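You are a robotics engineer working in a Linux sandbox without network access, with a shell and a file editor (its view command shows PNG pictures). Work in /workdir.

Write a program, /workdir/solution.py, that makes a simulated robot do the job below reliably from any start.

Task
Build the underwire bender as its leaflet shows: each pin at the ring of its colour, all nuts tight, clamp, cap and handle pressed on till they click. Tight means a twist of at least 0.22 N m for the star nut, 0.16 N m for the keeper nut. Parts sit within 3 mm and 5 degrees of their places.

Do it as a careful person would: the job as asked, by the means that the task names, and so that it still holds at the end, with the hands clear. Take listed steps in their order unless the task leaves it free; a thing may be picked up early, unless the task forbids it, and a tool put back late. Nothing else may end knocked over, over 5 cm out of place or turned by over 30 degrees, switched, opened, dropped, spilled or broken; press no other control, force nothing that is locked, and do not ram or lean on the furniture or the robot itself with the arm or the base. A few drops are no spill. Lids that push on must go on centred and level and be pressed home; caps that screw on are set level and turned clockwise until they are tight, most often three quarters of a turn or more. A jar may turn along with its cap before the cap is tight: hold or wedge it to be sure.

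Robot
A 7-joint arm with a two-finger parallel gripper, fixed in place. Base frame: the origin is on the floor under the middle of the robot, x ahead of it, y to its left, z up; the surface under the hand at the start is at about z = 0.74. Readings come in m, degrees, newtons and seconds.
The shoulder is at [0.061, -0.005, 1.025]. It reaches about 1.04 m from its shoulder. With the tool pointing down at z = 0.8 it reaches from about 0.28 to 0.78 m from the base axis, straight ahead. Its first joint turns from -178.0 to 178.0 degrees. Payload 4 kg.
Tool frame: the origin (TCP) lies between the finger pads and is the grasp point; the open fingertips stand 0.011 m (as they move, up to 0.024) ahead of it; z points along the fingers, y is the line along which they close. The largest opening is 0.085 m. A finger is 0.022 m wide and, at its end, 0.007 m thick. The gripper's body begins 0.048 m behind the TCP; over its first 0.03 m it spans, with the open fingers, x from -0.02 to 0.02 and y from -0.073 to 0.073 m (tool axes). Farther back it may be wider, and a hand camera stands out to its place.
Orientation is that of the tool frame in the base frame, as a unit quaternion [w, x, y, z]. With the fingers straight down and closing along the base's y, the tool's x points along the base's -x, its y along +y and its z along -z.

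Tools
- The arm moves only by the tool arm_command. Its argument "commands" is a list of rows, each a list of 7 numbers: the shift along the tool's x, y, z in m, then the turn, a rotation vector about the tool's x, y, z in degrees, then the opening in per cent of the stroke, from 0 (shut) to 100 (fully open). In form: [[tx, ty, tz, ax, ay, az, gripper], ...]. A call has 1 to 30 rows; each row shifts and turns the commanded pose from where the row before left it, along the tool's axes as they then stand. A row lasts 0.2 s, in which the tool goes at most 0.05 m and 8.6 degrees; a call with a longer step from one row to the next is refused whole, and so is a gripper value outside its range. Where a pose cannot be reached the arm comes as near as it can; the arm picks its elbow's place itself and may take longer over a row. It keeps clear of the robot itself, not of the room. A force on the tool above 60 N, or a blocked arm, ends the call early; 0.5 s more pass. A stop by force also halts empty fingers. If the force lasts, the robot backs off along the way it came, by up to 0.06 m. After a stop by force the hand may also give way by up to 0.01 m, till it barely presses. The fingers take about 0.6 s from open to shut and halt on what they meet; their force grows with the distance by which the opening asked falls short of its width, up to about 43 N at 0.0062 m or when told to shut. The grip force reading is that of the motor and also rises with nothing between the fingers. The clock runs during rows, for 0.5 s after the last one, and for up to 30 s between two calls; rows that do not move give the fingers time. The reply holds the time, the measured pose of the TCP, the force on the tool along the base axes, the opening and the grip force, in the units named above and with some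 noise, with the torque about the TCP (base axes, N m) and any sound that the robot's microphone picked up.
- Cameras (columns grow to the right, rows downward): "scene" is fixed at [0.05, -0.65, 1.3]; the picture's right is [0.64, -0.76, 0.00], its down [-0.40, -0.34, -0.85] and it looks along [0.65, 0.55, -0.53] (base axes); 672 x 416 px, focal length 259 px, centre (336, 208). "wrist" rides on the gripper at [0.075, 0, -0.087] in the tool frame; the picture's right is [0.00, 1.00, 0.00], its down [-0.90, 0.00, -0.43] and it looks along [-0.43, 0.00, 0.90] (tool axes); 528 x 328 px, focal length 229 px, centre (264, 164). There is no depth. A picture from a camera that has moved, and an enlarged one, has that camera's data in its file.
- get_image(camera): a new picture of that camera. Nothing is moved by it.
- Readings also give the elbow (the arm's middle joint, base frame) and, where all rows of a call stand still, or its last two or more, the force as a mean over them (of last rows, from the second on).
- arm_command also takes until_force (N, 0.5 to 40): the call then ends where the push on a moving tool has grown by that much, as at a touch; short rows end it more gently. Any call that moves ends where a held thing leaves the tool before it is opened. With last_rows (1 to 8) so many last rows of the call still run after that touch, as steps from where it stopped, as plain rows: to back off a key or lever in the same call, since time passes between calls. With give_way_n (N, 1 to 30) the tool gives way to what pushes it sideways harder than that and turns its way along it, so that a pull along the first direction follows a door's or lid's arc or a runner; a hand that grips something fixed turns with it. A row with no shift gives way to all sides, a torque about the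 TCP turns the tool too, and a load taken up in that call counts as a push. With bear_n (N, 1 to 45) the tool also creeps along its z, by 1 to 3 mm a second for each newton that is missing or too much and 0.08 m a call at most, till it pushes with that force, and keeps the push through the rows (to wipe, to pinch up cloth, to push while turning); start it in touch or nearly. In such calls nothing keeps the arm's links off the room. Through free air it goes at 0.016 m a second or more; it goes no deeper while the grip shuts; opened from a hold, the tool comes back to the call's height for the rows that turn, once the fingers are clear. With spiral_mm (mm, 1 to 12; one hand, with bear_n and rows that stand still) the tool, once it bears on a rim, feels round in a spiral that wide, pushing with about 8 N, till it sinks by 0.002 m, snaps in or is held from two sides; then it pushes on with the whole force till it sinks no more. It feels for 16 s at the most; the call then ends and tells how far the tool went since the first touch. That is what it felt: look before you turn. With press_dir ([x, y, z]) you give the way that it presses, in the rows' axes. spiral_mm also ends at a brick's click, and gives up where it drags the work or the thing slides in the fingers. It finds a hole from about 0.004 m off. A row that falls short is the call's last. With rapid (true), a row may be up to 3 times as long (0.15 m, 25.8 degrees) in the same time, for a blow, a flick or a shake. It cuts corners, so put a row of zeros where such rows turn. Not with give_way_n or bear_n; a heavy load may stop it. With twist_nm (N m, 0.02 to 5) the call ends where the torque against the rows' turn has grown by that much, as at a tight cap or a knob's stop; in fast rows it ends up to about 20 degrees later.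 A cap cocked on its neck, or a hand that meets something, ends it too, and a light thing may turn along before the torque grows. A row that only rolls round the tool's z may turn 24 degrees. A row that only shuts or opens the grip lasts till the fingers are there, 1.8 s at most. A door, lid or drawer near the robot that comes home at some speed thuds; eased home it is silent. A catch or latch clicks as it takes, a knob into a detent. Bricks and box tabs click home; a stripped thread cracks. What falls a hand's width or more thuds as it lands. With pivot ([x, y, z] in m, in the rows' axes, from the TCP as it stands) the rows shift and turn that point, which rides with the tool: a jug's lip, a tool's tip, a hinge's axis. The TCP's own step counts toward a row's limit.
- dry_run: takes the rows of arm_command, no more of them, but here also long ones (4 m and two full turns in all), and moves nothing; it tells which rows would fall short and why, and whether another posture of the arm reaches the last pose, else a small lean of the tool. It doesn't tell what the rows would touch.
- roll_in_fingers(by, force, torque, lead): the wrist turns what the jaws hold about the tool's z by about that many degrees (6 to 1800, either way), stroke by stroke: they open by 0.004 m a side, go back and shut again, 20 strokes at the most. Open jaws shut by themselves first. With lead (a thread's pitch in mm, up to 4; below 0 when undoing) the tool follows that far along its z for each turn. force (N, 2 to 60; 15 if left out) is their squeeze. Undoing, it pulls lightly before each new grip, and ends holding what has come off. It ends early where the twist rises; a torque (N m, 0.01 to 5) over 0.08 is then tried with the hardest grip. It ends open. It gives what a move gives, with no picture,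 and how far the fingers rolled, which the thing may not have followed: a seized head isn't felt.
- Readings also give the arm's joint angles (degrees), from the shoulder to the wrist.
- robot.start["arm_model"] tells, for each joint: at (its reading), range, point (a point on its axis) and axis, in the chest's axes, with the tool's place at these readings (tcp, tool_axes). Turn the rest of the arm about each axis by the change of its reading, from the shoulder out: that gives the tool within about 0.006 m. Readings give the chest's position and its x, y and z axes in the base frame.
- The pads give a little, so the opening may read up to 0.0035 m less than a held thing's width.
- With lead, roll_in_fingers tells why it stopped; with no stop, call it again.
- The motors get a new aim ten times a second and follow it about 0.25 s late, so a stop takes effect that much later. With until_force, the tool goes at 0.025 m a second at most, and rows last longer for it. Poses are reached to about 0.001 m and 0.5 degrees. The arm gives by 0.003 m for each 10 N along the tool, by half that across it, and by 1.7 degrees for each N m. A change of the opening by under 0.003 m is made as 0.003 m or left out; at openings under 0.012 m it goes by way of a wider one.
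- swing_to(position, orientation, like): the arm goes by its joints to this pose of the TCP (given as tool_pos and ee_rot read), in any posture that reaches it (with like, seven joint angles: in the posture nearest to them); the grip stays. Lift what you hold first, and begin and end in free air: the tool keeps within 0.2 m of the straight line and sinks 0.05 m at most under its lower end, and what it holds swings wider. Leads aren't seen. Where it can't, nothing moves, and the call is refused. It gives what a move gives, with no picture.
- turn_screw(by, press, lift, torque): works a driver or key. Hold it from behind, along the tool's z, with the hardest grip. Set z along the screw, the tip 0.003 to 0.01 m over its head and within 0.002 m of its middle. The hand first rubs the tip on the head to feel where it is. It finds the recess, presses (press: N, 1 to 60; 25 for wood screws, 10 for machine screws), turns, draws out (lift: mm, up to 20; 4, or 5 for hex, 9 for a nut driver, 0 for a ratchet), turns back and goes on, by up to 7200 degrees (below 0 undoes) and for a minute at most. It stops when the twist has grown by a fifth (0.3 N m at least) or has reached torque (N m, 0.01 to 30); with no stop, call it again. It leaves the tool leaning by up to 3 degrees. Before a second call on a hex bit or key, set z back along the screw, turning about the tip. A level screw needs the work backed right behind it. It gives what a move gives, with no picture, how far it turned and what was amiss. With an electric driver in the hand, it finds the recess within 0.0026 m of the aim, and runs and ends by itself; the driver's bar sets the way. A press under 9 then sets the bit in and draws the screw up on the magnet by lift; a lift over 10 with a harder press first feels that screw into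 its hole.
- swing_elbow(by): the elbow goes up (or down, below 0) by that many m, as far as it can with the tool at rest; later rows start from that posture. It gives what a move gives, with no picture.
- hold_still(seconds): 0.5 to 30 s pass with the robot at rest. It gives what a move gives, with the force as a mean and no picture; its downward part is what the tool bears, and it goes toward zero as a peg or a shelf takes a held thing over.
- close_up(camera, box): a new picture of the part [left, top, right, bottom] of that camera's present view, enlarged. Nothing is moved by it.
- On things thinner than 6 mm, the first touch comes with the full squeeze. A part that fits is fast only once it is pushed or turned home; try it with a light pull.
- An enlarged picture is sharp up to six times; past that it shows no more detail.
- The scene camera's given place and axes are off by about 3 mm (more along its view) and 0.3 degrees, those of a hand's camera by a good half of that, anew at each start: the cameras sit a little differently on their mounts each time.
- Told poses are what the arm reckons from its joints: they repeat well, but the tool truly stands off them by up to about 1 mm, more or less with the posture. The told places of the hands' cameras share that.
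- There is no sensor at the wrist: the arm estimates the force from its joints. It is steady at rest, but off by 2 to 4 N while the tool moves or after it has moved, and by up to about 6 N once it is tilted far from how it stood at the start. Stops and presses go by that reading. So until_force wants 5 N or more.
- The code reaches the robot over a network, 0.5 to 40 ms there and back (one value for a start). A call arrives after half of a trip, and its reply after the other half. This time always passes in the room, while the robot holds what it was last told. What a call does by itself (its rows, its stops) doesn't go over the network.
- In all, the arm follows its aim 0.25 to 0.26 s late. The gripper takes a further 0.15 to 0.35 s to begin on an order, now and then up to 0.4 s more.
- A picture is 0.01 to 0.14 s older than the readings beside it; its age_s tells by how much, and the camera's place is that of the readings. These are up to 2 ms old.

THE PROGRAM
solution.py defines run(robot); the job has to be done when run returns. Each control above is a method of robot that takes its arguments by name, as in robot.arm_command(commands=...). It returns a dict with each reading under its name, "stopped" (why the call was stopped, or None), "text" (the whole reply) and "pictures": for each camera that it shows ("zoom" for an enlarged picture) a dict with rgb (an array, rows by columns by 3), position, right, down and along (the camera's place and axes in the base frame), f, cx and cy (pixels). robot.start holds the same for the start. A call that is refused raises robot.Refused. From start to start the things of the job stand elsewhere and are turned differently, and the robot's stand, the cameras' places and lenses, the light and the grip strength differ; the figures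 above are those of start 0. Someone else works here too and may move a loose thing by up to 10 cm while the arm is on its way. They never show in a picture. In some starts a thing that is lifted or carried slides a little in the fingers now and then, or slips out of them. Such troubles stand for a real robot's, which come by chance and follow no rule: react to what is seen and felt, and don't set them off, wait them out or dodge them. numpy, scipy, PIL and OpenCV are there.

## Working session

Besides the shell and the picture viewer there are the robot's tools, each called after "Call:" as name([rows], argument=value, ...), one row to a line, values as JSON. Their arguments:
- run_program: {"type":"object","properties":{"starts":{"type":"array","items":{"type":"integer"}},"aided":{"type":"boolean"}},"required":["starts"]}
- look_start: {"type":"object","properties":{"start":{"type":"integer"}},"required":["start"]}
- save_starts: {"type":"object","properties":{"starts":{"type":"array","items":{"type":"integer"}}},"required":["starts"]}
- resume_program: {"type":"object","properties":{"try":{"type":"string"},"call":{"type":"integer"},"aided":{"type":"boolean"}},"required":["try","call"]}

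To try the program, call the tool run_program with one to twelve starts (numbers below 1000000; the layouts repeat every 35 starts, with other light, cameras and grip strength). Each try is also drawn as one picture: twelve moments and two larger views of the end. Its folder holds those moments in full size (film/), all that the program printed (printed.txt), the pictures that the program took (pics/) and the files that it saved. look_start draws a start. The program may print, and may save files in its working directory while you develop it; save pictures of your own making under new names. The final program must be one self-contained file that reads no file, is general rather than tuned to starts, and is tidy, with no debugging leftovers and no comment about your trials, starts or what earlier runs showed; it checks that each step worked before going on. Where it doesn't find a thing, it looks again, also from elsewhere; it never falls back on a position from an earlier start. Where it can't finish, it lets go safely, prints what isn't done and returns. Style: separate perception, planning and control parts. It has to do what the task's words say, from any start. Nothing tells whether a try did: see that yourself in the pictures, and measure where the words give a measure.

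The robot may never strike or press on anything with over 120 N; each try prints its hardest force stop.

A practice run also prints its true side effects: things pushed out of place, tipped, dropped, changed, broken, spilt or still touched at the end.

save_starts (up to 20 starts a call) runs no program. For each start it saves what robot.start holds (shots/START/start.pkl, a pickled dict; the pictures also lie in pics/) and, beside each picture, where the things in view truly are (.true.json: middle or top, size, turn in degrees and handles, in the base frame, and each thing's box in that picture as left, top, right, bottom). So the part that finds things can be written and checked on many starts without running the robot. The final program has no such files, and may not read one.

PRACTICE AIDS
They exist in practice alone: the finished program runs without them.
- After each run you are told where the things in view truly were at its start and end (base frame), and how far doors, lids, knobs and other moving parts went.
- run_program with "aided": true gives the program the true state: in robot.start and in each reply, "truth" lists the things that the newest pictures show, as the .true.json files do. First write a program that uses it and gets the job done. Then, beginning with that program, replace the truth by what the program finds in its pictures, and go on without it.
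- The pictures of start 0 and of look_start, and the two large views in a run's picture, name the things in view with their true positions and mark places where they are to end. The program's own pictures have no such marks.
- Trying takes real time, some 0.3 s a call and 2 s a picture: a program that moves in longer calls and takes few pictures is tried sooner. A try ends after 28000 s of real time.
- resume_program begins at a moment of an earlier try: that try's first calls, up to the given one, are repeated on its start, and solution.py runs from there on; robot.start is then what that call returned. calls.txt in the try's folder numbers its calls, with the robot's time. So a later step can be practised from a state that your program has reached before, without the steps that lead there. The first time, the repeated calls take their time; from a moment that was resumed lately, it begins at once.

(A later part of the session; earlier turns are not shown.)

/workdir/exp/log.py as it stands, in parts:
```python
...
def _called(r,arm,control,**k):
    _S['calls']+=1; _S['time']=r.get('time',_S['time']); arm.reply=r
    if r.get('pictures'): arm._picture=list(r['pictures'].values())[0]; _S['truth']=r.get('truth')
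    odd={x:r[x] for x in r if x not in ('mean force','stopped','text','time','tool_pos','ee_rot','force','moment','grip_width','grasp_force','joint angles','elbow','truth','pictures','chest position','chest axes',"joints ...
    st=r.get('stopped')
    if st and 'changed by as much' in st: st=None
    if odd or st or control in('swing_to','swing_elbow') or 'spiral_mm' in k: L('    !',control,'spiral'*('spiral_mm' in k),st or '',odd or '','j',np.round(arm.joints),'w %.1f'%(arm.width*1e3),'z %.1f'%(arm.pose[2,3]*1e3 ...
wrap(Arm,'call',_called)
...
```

```bash
cd /workdir; cut -c1-260 runs/019_start12/log.txt | grep -v "   view" | head -120
```

```text
   9.6 c2     ! swing_to    j [ -0.  -3.  -1. 105.  -0.  53.   0.] w 85.2 z 1100.2 F [-1.1  0.8 -0.8]
   9.6 c3     ! get_image   {'taken': ''} j [ -0.  -3.  -1. 105.  -0.  53.   0.] w 85.2 z 1100.2 F [-1.1  0.8 -0.8]
   9.6 c3 plate [ 0.4  -0.41  0.75] -135
  15.4 c5     ! get_image   {'taken': ''} j [-38.  18.  20. 118. -30.  23.  37.] w 85.2 z 924.9 F [-0.5  0.   0.4]
  16.2 c6     ! swing_elbow   {'out of reach, approached as far as the arm can': 'row 1'} j [-38.  18.  20. 118. -30.  23.  37.] w 85.2 z 924.9 F [-0.6 -0.1  0.5]
  18.3 c8     ! get_image   {'taken': ''} j [-54.  14.  26. 117. -24.  39.  51.] w 85.2 z 933.7 F [0.4 0.2 0.9]
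  19.1 c9     ! swing_elbow   {'out of reach, approached as far as the arm can': 'row 1'} j [-54.  14.  26. 117. -24.  39.  51.] w 85.2 z 933.8 F [0.3 0.1 0.9]
  21.9 c11     ! get_image   {'taken': ''} j [-92.  31.  24.  96. -46.  54.  94.] w 85.2 z 927.5 F [-1.2 -0.1  0.2]
  23.3 c12     ! swing_elbow   {'out of reach, approached as far as the arm can': 'row 1'} j [-103.   30.    7.   96.  -36.   48.   86.] w 85.2 z 928.0 F [-1.   0.7  0.1]
  25.6 c14     ! get_image   {'taken': ''} j [-81.  28.   7.  99. -33.  38.  65.] w 85.2 z 926.3 F [-1.4  0.6  0. ]
  27.7 c16     ! get_image   {'taken': ''} j [-82.  50.  11.  56. -30.  58.  55.] w 85.2 z 927.3 F [-0.1  0.7  0.6]
  30.3 c18     ! get_image   {'taken': ''} j [-57.  34.  12.  88. -27.  37.  40.] w 85.2 z 927.1 F [-0.2  0.5  0.2]
  32.8 c20     ! get_image   {'taken': ''} j [-22.  32.  23.  94. -19.  31.   8.] w 85.2 z 926.2 F [-0.6 -0.1  0.2]
  34.2 c21     ! swing_elbow   {'out of reach, approached as far as the arm can': 'row 1'} j [-30.  32.  11.  93.  -5.  30.  -3.] w 85.2 z 926.5 F [-0.9  0.3  0. ]
  36.5 c23     ! get_image   {'taken': ''} j [ -1.  43.  21.  74.  -1.  43. -30.] w 85.2 z 925.5 F [-1.   0.2  0.5]
  37.4 c24     ! swing_elbow   {'out of reach, approached as far as the arm can': 'row 1'} j [ -1.  42.  21.  74.  -1.  43. -30.] w 85.2 z 925.5 F [-1.   0.2  0.5]
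  39.5 c26     ! get_image   {'taken': ''} j [  2.  23.  25. 111.   4.  25. -29.] w 85.2 z 925.1 F [-0.1  0.1  0.3]
  40.3 c27     ! swing_elbow   {'out of reach, approached as far as the arm can': 'row 1'} j [  2.  23.  25. 111.   4.  25. -29.] w 85.2 z 925.0 F [-0.2  0.1  0.2]
  42.6 c29     ! get_image   {'taken': ''} j [ 37.  22.  36. 114.  12.  32. -60.] w 85.2 z 926.8 F [-0.5  0.2  0.3]
  44.0 c30     ! swing_elbow   {'out of reach, approached as far as the arm can': 'row 1'} j [ 24.  20.  18. 113.  25.  34. -72.] w 85.2 z 926.9 F [-0.8  0.9  0.9]
  46.7 c32     ! get_image   {'taken': ''} j [-24.  19.  14. 105.  -5.  52.  -4.] w 85.2 z 943.5 F [-0.3  0.4  0.7]
  51.7 c34     ! get_image   {'taken': ''} j [-24.  40.  41.  92. -29.  59. -95.] w 85.2 z 871.7 F [0.  0.1 0.6]
  53.1 c35     ! swing_elbow   {'out of reach, approached as far as the arm can': 'row 1'} j [ -34.   37.   24.   92.  -17.   56. -105.] w 85.2 z 872.1 F [-1.2 -0.6  0.2]
  56.4 c37     ! get_image   {'taken': ''} j [-47.  35.   2.  91.  -2.  54. -38.] w 85.2 z 871.6 F [-0.4  0.5 -0.4]
  59.7 c39     ! get_image   {'taken': ''} j [-60.  37. -17.  90.  13.  54.  29.] w 85.2 z 871.5 F [-0.5 -0.2  0.4]
  63.1 c41     ! get_image   {'taken': ''} j [-72.  42. -38.  90.  29.  58.  96.] w 85.2 z 871.2 F [0.  0.5 0. ]
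  64.9 c42     ! swing_elbow   {'out of reach, approached as far as the arm can': 'row 1'} j [-55.  36.  -9.  91.   7.  54. 114.] w 85.2 z 871.1 F [ 0.1 -0.2  0.1]
  64.9 c42   inventory leaflet [-46.7 252.6 116.1] lean 60; pin rack [187.9  40.    0.8] lean 0; thrust washer [-370.5  175.3  -12. ] lean 0; bending arm [ -69.  -129.     1.3] lean 0; black lock pin [227.6 -95.8  10.5] lean 0; wire former [-211.1   50.5   -5.
  64.9 c42   mount [ 1.86 -1.36 -4.47] rings [3, 1]
  64.9 c42 STEP 0 thrust washer
  64.9 c42  choose thrust washer [-370.5  175.3  -12. ] direct cost 2.6 [-20.  10.  -0.] [-50.  10.   0.] pinch 38.0
  95.3 c44     ! close_up   {'3.59 times; it has an f, cx and cy of its own': ''} j [-19.  73.  12.  23. -12.  75.   3.] w 46.0 z 816.4 F [-1.   0.1  0.7]
  95.3 c44   inspect 17 0.64 [-0.34 -0.89  0.34] 0.0 deg at [-370.5  175.3  -12. ] true [([-370.5, 175.1, -12.3], 0, 175.0)]
  98.4 c46    down left -0.9  F [0.3 0.9 0.4]
 101.7 c49 >>> thrust washer: the fingers did not close on it; trying again
 101.7 c49   search thrust washer [-369.6  175.6  -11.6]
 104.3 c51     ! get_image   {'taken': ''} j [ -2.  53.  25.  65. -10.  43. -25.] w 85.2 z 869.4 F [-1.3  1.1 -0.3]
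 105.5 c52     ! swing_elbow   {'out of reach, approached as far as the arm can': 'row 1'} j [ -6.  52.  16.  65.   0.  42. -31.] w 85.2 z 869.4 F [-0.5  1.5  0.5]
 107.2 c54     ! get_image   {'taken': ''} j [-11.  42.  15.  86.   1.  30. -26.] w 85.2 z 869.9 F [-0.5  0.5 -0.4]
 108.6 c56     ! get_image   {'taken': ''} j [-14.  46.  14.  76.   0.  35. -24.] w 85.2 z 869.3 F [-0.3  1.  -0.5]
 110.5 c58     ! get_image   {'taken': ''} j [ -3.  56.  17.  56.   0.  48. -35.] w 85.2 z 869.4 F [-0.4 -0.1 -0.2]
 111.8 c60     ! get_image   {'taken': ''} j [  1.  51.  18.  67.   1.  43. -38.] w 85.2 z 869.8 F [-0.9  0.8  0.8]
 111.8 c60   inventory leaflet [-46.7 252.6 116.1] lean 60; pin rack [187.9  40.    0.8] lean 0; thrust washer [-310.   230.3  -12. ] lean 0; bending arm [ -69.  -129.     1.3] lean 0; black lock pin [227.6 -95.8  10.5] lean 0; wire former [-211.1   50.5   -5.
 111.8 c60  choose thrust washer [-310.   230.3  -12. ] direct cost 14.4 [100. -30.  -0.] [-90. -30.   0.] pinch 38.0
 120.8 c63     ! close_up   {'3.15 times; it has an f, cx and cy of its own': ''} j [-17.  75.  -9.  24.  38.  71. 106.] w 46.4 z 816.9 F [-0.9  0.   0.4]
 120.8 c63   inspect 23 0.38 [-0.48 -0.83 -0.25] 0.0 deg at [-310.   230.3  -12. ] true [([-309.7, 230.2, -12.3], 0, 178.0)]
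 123.9 c65    down left -1.1  F [-0.2  0.1  0.3]
 125.5 c66   grasped w 36.4 j [-17.  78.  -8.  26.  38.  66. 104.]
 135.2 c70     ! close_up   {'3.10 times; it has an f, cx and cy of its own': ''} j [-55.  61.  12.  50. -24.  98. -24.] w 36.4 z 854.8 F [-0.8  0.8 -1.1]
 135.2 c70   hold 24 0.75 [-0.85 -0.1   0.05] [-0.69 -0.16  0.  ] w 36.4
 135.2 c71     ! get_image   {'taken': ''} j [-55.  61.  12.  50. -24.  98. -24.] w 36.4 z 854.8 F [-0.8  0.8 -1.1]
 135.2 c71   seat 25 [ 0.22 -0.41  0.01] entry [0. 0. 0.]
 139.3 c73    down left 0.9  F [-0.5 -0.3  1.4]
 139.3 c73   lowered True [ 0.21  0.37 -0.12] j [-55.  66.  12.  53. -24.  90. -21.]
 141.3 c76     ! close_up   {'2.80 times; it has an f, cx and cy of its own': ''} j [-55.  60.  12.  50. -24.  98. -24.] w 46.4 z 866.7 F [-0.5  0.1 -0.7]
 141.3 c76   on peg 26 True 0.63 0.62 0.23 0.17 0.16 0.09 0.07 0.07 0.05 0.03 0.01 0.00 0.00 0.00 0.00 0.00 0.00 0.00 [ 0.36 -0.26 -1.5 ] yaw -0.0 true [([0.6, 0.2, 3.7], 0, -17.0)]
 141.3 c76 STEP 1 bending arm
 141.3 c76  choose bending arm [ -69.  -129.     1.3] direct cost 1.6 [28. -0. -0.] [45. -0. -0.] pinch 26.0
 146.8 c78     ! close_up   {'1.13 times; it has an f, cx and cy of its own': ''} j [-49.  32. -11. 113.  10.  36.  61.] w 34.5 z 816.6 F [-0.3  0.3  0.5]
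 146.8 c78   inspect 27 0.72 [ 0.27 -0.01  0.06] 0.1 deg at [ -69.  -129.     1.3] true [([-68.8, -128.4, 0.7], 0, -152.0)]
 149.9 c80    down left -0.1  F [-0.4 -0.3  0.6]
 150.8 c81   grasped w 26.0 j [-48.  39.  -9. 115.  12.  28.  59.]
 154.0 c84     ! get_image   {'taken': ''} j [-65.  43. -15.  82.  12.  57.  92.] w 26.0 z 853.5 F [ 0.7  0.4 -1.3]
 154.0 c84   hold 28 0.91 [-0.2  -0.18  3.55] [-0.02  2.39 -0.2 ] w 26.0
 155.6 c86     ! get_image   {'taken': ''} j [-63.  42. -14.  82.  14.  57.  90.] w 26.0 z 857.3 F [-0.1 -0.8 -1.6]
 155.6 c86   hold 29 0.91 [-0.02 -0.02  0.01] [-0.01  0.11  0.  ] w 26.0
 155.6 c87     ! get_image   {'taken': ''} j [-63.  42. -14.  82.  14.  57.  90.] w 26.0 z 857.3 F [-0.1 -0.8 -1.6]
 155.6 c87   seat 30 [ 0.02 -0.18  0.19] entry [0. 0. 0.]
 162.7 c92    down left 2.0  F [-0.5  0.9  4.7]
 162.7 c92   lowered True [-0.25  0.58  1.05] j [-62.  47. -12.  86.  16.  49.  88.]
 165.4 c95     ! close_up   {'1.19 times; it has an f, cx and cy of its own': ''} j [-63.  41. -14.  82.  14.  58.  90.] w 34.5 z 869.3 F [ 0.4 -0.7 -0.5]
 165.4 c95   on peg 31 True 0.69 0.68 0.64 0.47 0.40 0.34 0.25 0.25 0.25 0.25 0.23 0.21 0.18 0.18 0.13 [-0.17 -0.6   0.13] yaw -0.1 true [([63.5, -0.5, 24.7], 0, -135.0)]
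 165.4 c95 STEP 2 black lock pin
 165.4 c95  choose black lock pin [227.6 -95.8  10.5] direct cost 0.1 [-80.  -0.  -0.] [-90.  -0.   0.] pinch 16.0
 170.5 c97     ! close_up   {'2.99 times; it has an f, cx and cy of its own': ''} j [-68.  40.  17.  89. -14.  53.   9.] w 24.4 z 849.1 F [-0.2  0.3 -0.1]
 170.5 c97   inspect 32 0.37 [ 0.26 -0.1  -0.14] 0.0 deg at [227.6 -95.8  10.5] true [([227.5, -95.4, 9.7], 0, -63.0)]
 173.6 c99    down left 0.3  F [-0.5  0.6  0.3]
 174.7 c100   grasped w 16.0 j [-68.  44.  16.  92. -15.  47.  11.]
 178.1 c103     ! close_up   {'2.65 times; it has an f, cx and cy of its own': ''} j [-50.  43.  20.  81. -16.  59. -16.] w 16.0 z 854.0 F [-0.3  0.1  0.4]
 178.1 c103   hold 33 0.68 [-0.21  0.04 -0.01] [ 0.78 -1.21 -0.  ] w 16.0
 178.1 c104     ! get_image   {'taken': ''} j [-50.  43.  20.  81. -16.  59. -16.] w 16.0 z 854.0 F [-0.3  0.1  0.4]
 178.1 c104   seat 34 [-0.15 -0.2   0.05] entry [-0.4  0.6  0. ]
 184.0 c109    down left 0.2  F [-0.4 -0.4 -0.3]
 188.6 c113    down left 2.7  F [-1.   1.2  4.5]
 188.6 c113   lowered True [ 0.16 -0.23  1.67] j [-49.  47.  19.  84. -17.  51. -16.]
 191.1 c116     ! close_up   {'2.63 times; it has an f, cx and cy of its own': ''} j [-48.  42.  21.  81. -15.  59. -18.] w 24.4 z 866.7 F [-0.2  0.5 -0.7]
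 191.1 c116   on peg 35 True 0.35 0.33 0.28 0.20 0.17 0.14 0.11 0.10 0.10 0.10 0.09 [-0.28 -0.38  0.06] yaw -0.0 true [([96.7, 0.1, 15.7], 0, -74.0)]
 191.1 c116 STEP 3 wire former
 192.5 c117     ! swing_elbow   {'out of reach, approached as far as the arm can': 'row 1'} j [-55.  41.   8.  81.  -5.  58. -25.] w 24.4 z 866.7 F [-0.2 -0.2  0.8]
 192.5 c117  choose wire former [-211.1   50.5   -5.2] direct cost 0.4 [-90.  -0.  -0.] [-41.   0.   0.] pinch 32.0
 195.7 c119     ! close_up   {'1.80 times; it has an f, cx and cy of its own': ''} j [-25.  52.   8.  66.  -7.  62. -56.] w 40.4 z 824.3 F [-0.2 -0.1  0.6]
 195.7 c119   inspect 36 0.71 [-0.15 -0.22  0.09] 0.3 deg at [-211.1   50.5   -5.2] true [([-210.8, 50.5, -5.3], 0, 177.0)]
 198.8 c121    down left -0.2  F [-0.2  1.1  1.4]
 199.7 c122   grasped w 32.0 j [-26.  56.   8.  68.  -7.  56. -56.]
 200.8 c123     ! arm_command  stopped in row 2: the held thing left the tool; the commanded pose is now the measured one {'stopped in row 2': 'the held thing left the tool; the commanded pose is now the measured one'} j [-25.  52.   8.  66.  -7.  62. -56.] w 
 200.8 c123 >>> wire former: a free move fell short: stopped in row 2: the held thing left the tool; the commanded pose is now the measured one; trying again
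 203.1 c125   search wire former [-210.2   50.    45.4]
 205.8 c127     ! get_image   {'taken': ''} j [-19.  33.   7. 104.  14.  20. -33.] w 85.2 z 869.5 F [-1.3  0.1  1.3]
 207.8 c129     ! get_image   {'taken': ''} j [-36.  27.  -1. 112.  11.  21. -20.] w 85.2 z 872.3 F [ 0.3 -0.2  0.4]
 209.9 c131     ! get_image   {'taken': ''} j [-38.  38.  -1.  92.  10.  24. -16.] w 85.2 z 868.9 F [-0.2  0.6  0.1]
 212.0 c133     ! get_image   {'taken': ''} j [-15.  44.   6.  80.  13.  34. -36.] w 85.2 z 869.0 F [-0.7 -0.1  0.2]
 214.0 c135     ! get_image   {'taken': ''} j [  0.  32.  15. 106.  17.  22. -48.] w 85.2 z 869.6 F [-1.2  1.1  0.9]
 214.0 c135   inventory leaflet [-46.7 252.6 116.1] lean 60; pin rack [187.9  40.    0.8] lean 0; wire former [-209.8   47.6   -4.8] lean 0; star nut [-376.6   38.8   -6.9] lean 0; bending roller [-310.3 -158.6   -9.1] lean 0; wire clamp [-261.5 -165.1   -7.9]
 214.0 c135  choose wire former [-209.8   47.6   -4.8] direct cost 0.4 [-90.  -0.  -0.] [-40.   0.   0.] pinch 32.0
 219.5 c137     ! close_up   {'1.81 times; it has an f, cx and cy of its own': ''} j [-24.  52.  11.  67. -10.  62. -55.] w 40.8 z 825.6 F [0.1 0.4 0.4]
 219.5 c137   inspect 42 0.69 [-0.06 -0.13 -0.01] 0.4 deg at [-209.8   47.6   -4.8] true [([-209.4, 47.7, -5.3], 0, 175.0)]
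 222.5 c139    down left 0.1  F [ 0.  -0.8  0.9]
 223.6 c140   grasped w 31.6 j [-24.  56.  11.  69. -10.  56. -54.]
 227.2 c143     ! close_up   {'1.53 times; it has an f, cx and cy of its own': ''} j [-52.  40.  -2.  84.   2.  57.   9.] w 31.6 z 863.6 F [-0.7  0.3 -1.4]
 227.2 c143   hold 43 0.80 [ 0.04 -0.13 -0.01] [-0.05 -0.07 -0.07] w 31.6
 227.2 c144     ! get_image   {'taken': ''} j [-52.  40.  -2.  84.   2.  57.   9.] w 31.6 z 863.6 F [-0.7  0.3 -1.4]
 227.2 c144   seat 44 [ 0.12 -0.13 -0.02] entry [0. 0. 0.]
 230.6 c146    down left 1.0  F [-1.6  0.6  2.2]
 230.6 c146   lowered True [ 0.31 -0.   -0.05] j [-52.  44.  -2.  87.   2.  49.   9.]
 232.6 c149     ! close_up   {'1.73 times; it has an f, cx and cy of its own': ''} j [-52.  39.  -2.  83.   2.  58.  10.] w 40.0 z 877.3 F [-0.4  0.3 -1.1]
 232.6 c149   on peg 45 True 0.57 0.57 0.56 0.36 0.34 0.33 0.29 0.23 0.18 0.16 0.13 0.12 [-0.33  0.45  0.08] yaw 0.1 true [([11.9, 0.2, 28.7], 0, -135.0)]
 232.6 c149 STEP 4 star nut
 232.6 c149  choose star nut [-376.6   38.8   -6.9] direct cost 0.0 [-20.  -0.  -0.] [-50.  -0.   0.] pinch 33.0
 236.6 c151     ! close_up   {'3.83 times; it has an f, cx and cy of its own': ''} j [-18.  59.  -6.  52.   5.  69.  -7.] w 40.0 z 820.9 F [-0.6  0.1 -0.2]
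 236.6 c151   inspect 46 0.56 [-0.25  0.09 -0.06] 0.0 deg at [-376.6   38.8   -6.9] true [([-377.0, 38.6, -7.3], 0, -143.0)]
```

```bash
cd /workdir && sed -i "s/    if odd or st or control in('swing_to','swing_elbow') or/    odd={x:v for x,v in odd.items() if v!='' and not x.startswith('stopped in') and control!='swing_elbow'}\n    if odd or st or control in('swing_to',) or/" exp/log.py && cat > lg <<'EOF'
#!/bin/bash
grep -v "   view\|! get_image\|! close_up\|! swing_elbow" runs/$1/log.txt | cut -c1-${2:-230}
EOF
chmod +x lg; ./lg 019_start12 | sed -n '/STEP 4/,$p' | head -50; ./lg 019_start0 | sed -n '/STEP 5/,$p' | head -8; for s in 0 4 7 12; do tail -1 runs/019_start$s/log.txt; done
```

```text
 232.6 c149 STEP 4 star nut
 232.6 c149  choose star nut [-376.6   38.8   -6.9] direct cost 0.0 [-20.  -0.  -0.] [-50.  -0.   0.] pinch 33.0
 236.6 c151   inspect 46 0.56 [-0.25  0.09 -0.06] 0.0 deg at [-376.6   38.8   -6.9] true [([-377.0, 38.6, -7.3], 0, -143.0)]
 239.7 c153    down left -0.6  F [-0.3  0.4  0.7]
 240.9 c154   grasped w 34.1 j [-17.  62.  -5.  55.   5.  63.  -8.]
 241.9 c155     ! arm_command  stopped in row 2: the held thing left the tool; the commanded pose is now the measured one {'stopped in row 2': 'the held thing left the tool; the commanded pose is now the measured one'} j [-17.  59
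 241.9 c155 >>> star nut: a free move fell short: stopped in row 2: the held thing left the tool; the commanded pose is now the measured one; trying again
 244.2 c157   search star nut [-377.    39.2   42.4]
 254.1 c167   inventory leaflet [-46.7 252.6 116.1] lean 60; pin rack [187.9  40.    0.8] lean 0; star nut [-377.3   39.2   -7. ] lean 0; bending roller [-310.3 -158.6   -9.1] lean 0; wire clamp [-261.5 -165.1   -7.9] lean 0; arm 
 254.1 c167  choose star nut [-377.3   39.2   -7. ] direct cost 0.0 [-20.  -0.  -0.] [-50.  -0.   0.] pinch 33.0
 258.8 c169   inspect 52 0.58 [-0.23 -0.07 -0.08] 0.0 deg at [-377.3   39.2   -7. ] true [([-377.0, 38.6, -7.3], 0, -129.0)]
 262.0 c171    down left -0.7  F [0.1 1.2 0.5]
 263.5 c172   grasped w 32.4 j [-19.  63. -10.  54.  10.  64. -10.]
 267.8 c175   hold 53 0.64 [-0.36 -0.27  0.1 ] [ 0.15 -0.66 -0.  ] w 32.4
 267.8 c176   seat 54 [ 0.27 -0.02  0.1 ] entry [0. 0. 0.]
 273.8 c181     ! arm_command   {'stopped in row 1': "the force on the tool changed by as much as was asked; the commanded pose now lies on the row's line, as far along as the tool got"} j [-53.  42.  -4.  86.   4.  52.  -2.] w 32
 273.8 c181    down left 9.6 touch F [-1.   0.3  1. ]
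 273.8 c181   lowered True [-0.52  0.2   8.6 ] j [-53.  42.  -4.  86.   4.  52.  -2.]
 339.4 c182     ! roll_in_fingers   {'fingers rolled': 920.0, 'strokes': 6} j [ -21.   52.   55.   88.  -46.   65. -164.] w 48.4 z 829.7 F [-0.4  0.3  0.2]
 400.7 c183     ! roll_in_fingers   {'fingers rolled': 720.0, 'strokes': 5} j [ -20.   54.   57.   88.  -48.   66. -163.] w 48.4 z 826.5 F [-0.9  0.7 -0.5]
 454.9 c184     ! roll_in_fingers  the twist at the wrist rose to the torque asked for {'fingers rolled': 502.0, 'strokes': 5} j [ -26.   49.   43.   87.  -36.   59. -107.] w 48.4 z 823.6 F [-0.5 -1.  -1.2]
 454.9 c184   tighten True [-0.52  0.1  -2.3 ]
 460.7 c188   on peg 55 True 0.68 0.67 0.62 0.30 [ 0.01  0.01 -0.41] yaw -0.0 true [([0.6, 0.2, 48.7], 0, -174.0)]
 460.7 c188 STEP 5 bending roller
 460.7 c188  choose bending roller [-310.3 -158.6   -9.1] direct cost 15.3 [-10. -10.  -0.] [ 40. -10.  -0.] pinch 24.0
 465.0 c190   inspect 56 0.35 0.18 0.50 [-0.32  0.07 -0.06] 0.0 deg at [-310.3 -158.6   -9.1] true [([-310.0, -158.7, -9.3], 0, -84.0)]
 465.0 c190 >>> bending roller: it is not where it was seen; trying again
 465.0 c190   search bending roller [-310.3 -158.6   -9.1]
 514.6 c229   inventory leaflet [-46.7 252.6 116.1] lean 60; pin rack [188.1  40.1   0.9] lean 0; bending roller [ 302.1 -204.    -4.3] lean 100; wire clamp [-261.9 -164.8   -7.8] lean 0; arm handle [143.8 121.1  15.7] lean 0; rol
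 514.6 c229  choose bending roller [ 302.1 -204.    -4.3] stage to [ 297.8 -139.6   11.8] lean 90 cost 17.7 [-47. -10.  -0.] [-20.   0.  -0.] pinch 24.0
 527.2 c231   inspect 73 0.08 [ 2.14  0.06 -0.1 ] 0.6 deg at [ 302.1 -204.    -4.3] true [([-310.0, -158.7, -9.3], 0, -84.0)]
 527.2 c231 >>> bending roller: it is not where it was seen; trying again
 527.2 c231   search bending roller [-310.3 -158.6   -9.1]
 582.0 c272   inventory leaflet [-46.7 252.6 116.1] lean 60; pin rack [188.1  40.1   0.9] lean 0; bending roller [-209.  -204.3   -6.6] lean 99; wire clamp [-261.6 -165.    -7.6] lean 0; arm handle [143.8 121.2  15.9] lean 0; roll
 582.0 c272 >>> bending roller: the fingers cannot get at it; trying again
 582.0 c272   search bending roller [-209.  -204.3   -6.6]
 635.2 c310   inventory leaflet [-46.7 252.6 116.1] lean 60; pin rack [188.1  40.1   0.9] lean 0; bending roller [ 426.2 -204.2   -3.6] lean 98; wire clamp [-261.7 -164.9   -7.7] lean 0; arm handle [143.9 120.9  15.9] lean 0; roll
 635.2 c310  choose bending roller [ 426.2 -204.2   -3.6] stage to [ 353.4 -146.5   11.8] lean 90 cost 17.8 [-48. -10.  -0.] [-160.   -2.   -0.] pinch 24.0
 647.8 c312   inspect 106 0.05 [ 1.3  -0.85 -0.04] 0.4 deg at [ 426.2 -204.2   -3.6] true [([-310.0, -158.7, -9.3], 0, -84.0)]
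 647.8 c312 >>> bending roller: it is not where it was seen; trying again
 649.0 c313   search bending roller [-209.  -204.3   -6.6]
 699.0 c351   inventory leaflet [-46.7 252.6 116.1] lean 60; pin rack [188.   40.1   0.8] lean 0; bending roller [ 345.3 -204.2   -4.1] lean 99; wire clamp [-261.8 -164.9   -7.8] lean 0; arm handle [143.8 121.2  16.3] lean 0; roll
 699.0 c351  choose bending roller [ 345.3 -204.2   -4.1] stage to [ 353.  -146.4   11.8] lean 90 cost 17.6 [-44. -10.  -0.] [-160.   -1.    0.] pinch 24.0
 712.5 c353   inspect 123 0.05 [ 0.72 -1.2  -0.07] 0.4 deg at [ 345.3 -204.2   -4.1] true [([-310.0, -158.7, -9.3], 0, -84.0)]
 712.5 c353 >>> bending roller: it is not where it was seen; trying again
 713.7 c354   search bending roller [-209.  -204.3   -6.6]
 764.2 c393   inventory leaflet [-46.7 252.6 116.1] lean 60; pin rack [188.   40.1   0.8] lean 0; bending roller [ 209.3 -204.1   -4.8] lean 101; wire clamp [-261.6 -164.9   -7.8] lean 0; arm handle [143.8 121.2  16.4] lean 0; rol
 764.2 c393 >>> bending roller: the fingers cannot get at it; trying again
 764.2 c393   search bending roller [ 209.3 -204.1   -4.8]
 816.9 c429   inventory leaflet [-46.7 252.6 116.1] lean 60; pin rack [187.8  40.1   0.9] lean 0; bending roller [ 213.5 -204.6   -6.6] lean 100; wire clamp [-261.6 -164.9   -7.7] lean 0; arm handle [143.6 121.   16.7] lean 0; rol
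 397.7 c141 STEP 5 bending roller
 397.7 c141  choose bending roller [-302.3  -35.    -8.7] direct cost 12.9 [120. -10.  -0.] [ 90. -10.  -0.] pinch 24.0
 403.1 c143   inspect 39 0.44 0.17 0.54 [ 0.38 -0.5  -0.23] 0.0 deg at [-302.3  -35.    -8.7] true [([-301.0, -35.3, -8.5], 0, -14.0)]
 403.1 c143 >>> bending roller: it is not where it was seen; trying again
 403.1 c143   search bending roller [-302.3  -35.    -8.7]
 416.7 c154   inventory leaflet [ -8.1 223.7 116.1] lean 60; pin rack [188.5  40.1   0.4] lean 0; bending roller [-163.2 -200.9   -2.8] lean 112; wire clamp [-264.6 -111.6   -7.6] lean 0; arm handle [242.   55.2  -4.5] lean 96; ro
 416.7 c154  choose bending roller [-163.2 -200.9   -2.8] stage to [-204.1  -84.3   11.5] lean 90 cost 19.1 [ -1. -10.  -0.] [120.  12.  -1.] pinch 24.0
 422.3 c156   inspect 45 0.07 [ 3.11  0.08 -0.05] 1.1 deg at [-163.2 -200.9   -2.8] true [([-301.0, -35.3, -8.5], 0, -14.0)]
 725.8 c360 END cpu 95 MB 358
 999.8 c548 END cpu 196 MB 357
 895.5 c505 END cpu 205 MB 358
1097.0 c615 END cpu 161 MB 357
```

```bash
cd /workdir && ./lg 019_start4 | head -50; ./lg 019_start7 | sed -n '/STEP 2/,$p' | head -12; grep inventory runs/019_start7/log.txt | head -1
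```

```text
   9.8 c2     ! swing_to    j [ -3.  -3.  -2. 105.   0.  52.   0.] w 85.2 z 1100.0 F [-0.2 -2.7 -0.2]
   9.8 c3 plate [0.62 0.19 0.76] -90
  54.9 c35   inventory leaflet [-17.8 235.6 116.3] lean 60; pin rack [188.   40.3   0.9] lean 0; thrust washer [-101.3 -141.9  -12.3] lean 0; bending arm [-201.4   34.8    1.1] lean 0; black lock pin [119.1   1.3  10.7] lean 0; wi
  54.9 c35   mount [0.21 1.68 1.9 ] rings [3, 1]
  54.9 c35 STEP 0 thrust washer
  54.9 c35  choose thrust washer [-101.3 -141.9  -12.3] direct cost 0.0 [30. -0. -0.] [20.  0. -0.] pinch 38.0
  86.0 c37   inspect 17 0.58 [ 0.01 -0.05  0.05] 0.0 deg at [-101.3 -141.9  -12.3] true [([-102.7, -142.2, -11.7], 0, -39.0)]
  89.1 c39    down left -0.1  F [ 0.2 -1.6 -1.2]
  90.2 c40   grasped w 36.5 j [ 43.  47.  14.  93. -16.  42.   8.]
  93.4 c43   hold 18 0.77 [-0.26  0.47  0.03] [-0.09 -0.26  0.  ] w 36.5
  93.4 c44   seat 19 [0.   0.22 0.14] entry [0. 0. 0.]
 100.9 c49    down left 0.8  F [-0.8 -2.1  0.2]
 100.9 c49   lowered True [-0.17 -0.03 -0.17] j [ 28.  54.  18.  74. -18.  55.  13.]
 102.9 c52   on peg 20 True 0.62 0.57 0.53 0.27 0.24 0.19 0.12 0.11 0.09 0.08 0.06 0.06 0.06 0.05 0.04 0.04 0.03 0.03 [-0.13 -0.08 -0.71] yaw -0.0 true [([-1.1, 0.0, 4.3], 0, -51.0)]
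 102.9 c52 STEP 1 bending arm
 102.9 c52  choose black lock pin [119.1   1.3  10.7] stage to [ 156.  -132.    42.5] lean 0 cost 0.8 [10. -0. -0.] [ 0. -0. -0.] pinch 16.0
 105.4 c54   inspect 21 0.44 [-0.39  0.09 -0.25] 0.0 deg at [119.1   1.3  10.7] true [([117.9, 1.3, 10.3], 0, 10.0)]
 108.5 c56    down left 0.4  F [-0.7 -1.2 -0.3]
 109.6 c57   grasped w 16.1 j [ 18.  50.  20.  80. -19.  54.  16.]
 112.8 c60   hold 22 0.73 [0.07 0.31 0.01] [ 0.87 -0.55 -0.  ] w 16.1
 114.4 c62    down left 1.5  F [ 0.7 -1.4  2.7]
 117.4 c65  choose bending arm [-201.4   34.8    1.1] direct cost 1.2 [-2. -0. -0.] [-90.   0.  -0.] pinch 26.0
 121.0 c67   inspect 23 0.66 [-0.55  0.33  0.17] 0.0 deg at [-201.4   34.8    1.1] true [([-202.1, 34.6, 1.3], 0, -2.0)]
 124.1 c69    down left 0.1  F [-0.4 -2.1 -0.6]
 125.4 c70   grasped w 25.9 j [ 37.  72.  13.  33. -13.  76. -31.]
 130.1 c73   hold 24 0.88 [0.7  0.52 4.05] [ 0.14 -2.94 -0.34] w 25.9
 131.7 c75   hold 25 0.88 [-0.   -0.    0.01] [ 0.1  -0.06  0.02] w 25.9
 131.7 c76   seat 26 [0.02 0.02 0.26] entry [0. 0. 0.]
 135.5 c78    down left 2.4  F [-0.8 -1.6  4. ]
 135.5 c78   lowered True [-0.05  0.41  1.41] j [ 31.  54.  31.  76. -25.  59. -88.]
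 137.9 c81   on peg 27 True 0.71 0.70 0.64 0.56 0.48 0.39 0.34 0.27 0.22 0.21 0.20 0.18 0.15 0.13 0.11 [-0.03  0.08  0.51] yaw -0.4 true [([61.9, 0.2, 25.3], 0, -90.0)]
 137.9 c81 STEP 2 black lock pin
 139.9 c82  choose black lock pin [ 156.  -132.    10.5] direct cost 0.1 [ 0. -0. -0.] [40. -0. -0.] pinch 16.0
 143.7 c84   inspect 28 0.32 [ 0.28  1.1  -0.26] 0.0 deg at [ 156.  -132.    10.5] true [([154.2, -131.6, 11.3], 0, 0.0)]
 143.7 c84 >>> black lock pin: it is not where it was seen; trying again
 143.7 c84   search black lock pin [ 155.1 -132.4    9.2]
 191.4 c121   inventory leaflet [-17.8 235.6 116.3] lean 60; pin rack [188.   40.3   1.2] lean 0; black lock pin [471.2 141.2  10.4] lean 0; wire former [-318.2   72.4   -5.1] lean 0; star nut [-186.6 -150.9   -7.1] lean 0; bendin
 191.4 c121 >>> black lock pin: the fingers cannot get at it; trying again
 191.4 c121   search black lock pin [471.2 141.2  10.4]
 268.5 c163   inventory leaflet [-17.8 235.6 116.3] lean 60; pin rack [188.2  40.5   1. ] lean 0; black lock pin [471.4 141.   10.4] lean 0; wire former [-318.2   72.5   -5.3] lean 0; star nut [-186.5 -150.8   -7.1] lean 0; bendin
 268.5 c163 >>> black lock pin: the fingers cannot get at it; trying again
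 268.5 c163   search black lock pin [471.4 141.   10.4]
 343.1 c203   inventory leaflet [-17.8 235.6 116.3] lean 60; pin rack [188.   40.6   1.2] lean 0; black lock pin [470.8 141.   10.4] lean 0; wire former [-318.2   72.6   -5.2] lean 0; star nut [-186.6 -151.    -7.2] lean 0; bendin
 343.1 c203 >>> black lock pin: the fingers cannot get at it; trying again
 343.1 c203   search black lock pin [470.8 141.   10.4]
 418.3 c245   inventory leaflet [-17.8 235.6 116.3] lean 60; pin rack [188.1  40.4   1.2] lean 0; black lock pin [471.5 141.1  10.5] lean 0; wire former [-318.1   72.3   -5.1] lean 0; star nut [-186.5 -151.    -7.1] lean 0; bendin
 418.3 c245 >>> black lock pin: the fingers cannot get at it; trying again
 418.3 c245   search black lock pin [471.5 141.1  10.5]
 493.0 c286   inventory leaflet [-17.8 235.6 116.3] lean 60; pin rack [188.1  40.6   1.1] lean 0; black lock pin [471.  141.3  10.4] lean 0; wire former [-318.1   72.5   -5.1] lean 0; star nut [-186.5 -150.9   -7.2] lean 0; bendin
 493.0 c286 >>> black lock pin: the fingers cannot get at it; trying again
 127.9 c70 STEP 2 black lock pin
 129.7 c71 >>> black lock pin: the fingers cannot get at it; trying again
 132.4 c72   search black lock pin [116.8 -54.7   1.7]
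 177.9 c106   inventory leaflet [-103.1  216.4  117. ] lean 60; pin rack [187.9  40.1   1. ] lean 0; black lock pin [115.7 -55.1  -3.3] lean 99; wire former [-307.6   47.7   -5.1] lean 0; star nut [-241.9 -115.6   -7. ] lean 0; be
 177.9 c106 >>> black lock pin: the fingers cannot get at it; trying again
 190.5 c107   search black lock pin [115.7 -55.1  -3.3]
 237.7 c144   inventory leaflet [-103.1  216.4  117. ] lean 60; pin rack [188.   40.1   0.9] lean 0; black lock pin [115.5 -54.5  -3.5] lean 96; wire former [-307.4   47.8   -5. ] lean 0; star nut [-242.  -115.4   -7. ] lean 0; be
 237.7 c144  choose black lock pin [115.5 -54.5  -3.5] stage to [279.3 -69.3  10.9] lean 90 cost 47.4 [-81. -10.  -0.] [-80.  -4.  -0.] pinch 16.0
 252.3 c146   inspect 57 0.21 [-0.93 -2.13 -0.14] 1.3 deg at [115.5 -54.5  -3.5] true [([116.7, -54.8, 2.5], 115, -159.0)]
 252.3 c146 >>> black lock pin: it is not where it was seen; trying again
 253.5 c147   search black lock pin [115.7 -55.1  -3.3]
 300.0 c182   inventory leaflet [-103.1  216.4  117. ] lean 60; pin rack [188.   40.    1.1] lean 0; black lock pin [115.7 -56.2  12.6] lean 145; wire former [-307.6   47.8   -5. ] lean 0; star nut [-242.  -115.6   -7.1] lean 0; b
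  58.2 c38   inventory leaflet [-103.1  216.4  117. ] lean 60; pin rack [187.9  40.1   0.9] lean 0; thrust washer [-158.3 -158.   -12.2] lean 0; bending arm [-195.    32.9    1.4] lean 0; black lock pin [116.8 -54.7   1.7] lean 116; wire former [-307.5   48.    -5. ] lean 0; star nut [-242.  -115.5   -7. ] lean 0; bending roller [-345.6 -171.9   -8.9] lean 0; wire clamp [-281.9  -51.8   -7.9] lean 0; arm handle [278.9 123.1  -4. ] lean 87; roller cap [-364.   -49.5   -9.5] lean 0; guide roller [ -12.7 -159.2   -9. ] lean 0; guide roller [176.4 -91.6  -8.9] lean 0; guide roller [ -99.6 -103.6   -8.9] lean 0; keeper plate [  80.1 -139.8  -12.1] lean 0; keeper nut [297.   18.4  -7.2] lean 0; keeper nut [373.3 -53.6  -7. ] lean 0; red stop pin [188.1  84.2  24.4] lean 0; green stop pin [187.9  40.1  24.6] lean 0 clutter 7771 cpu 30 MB 358
```

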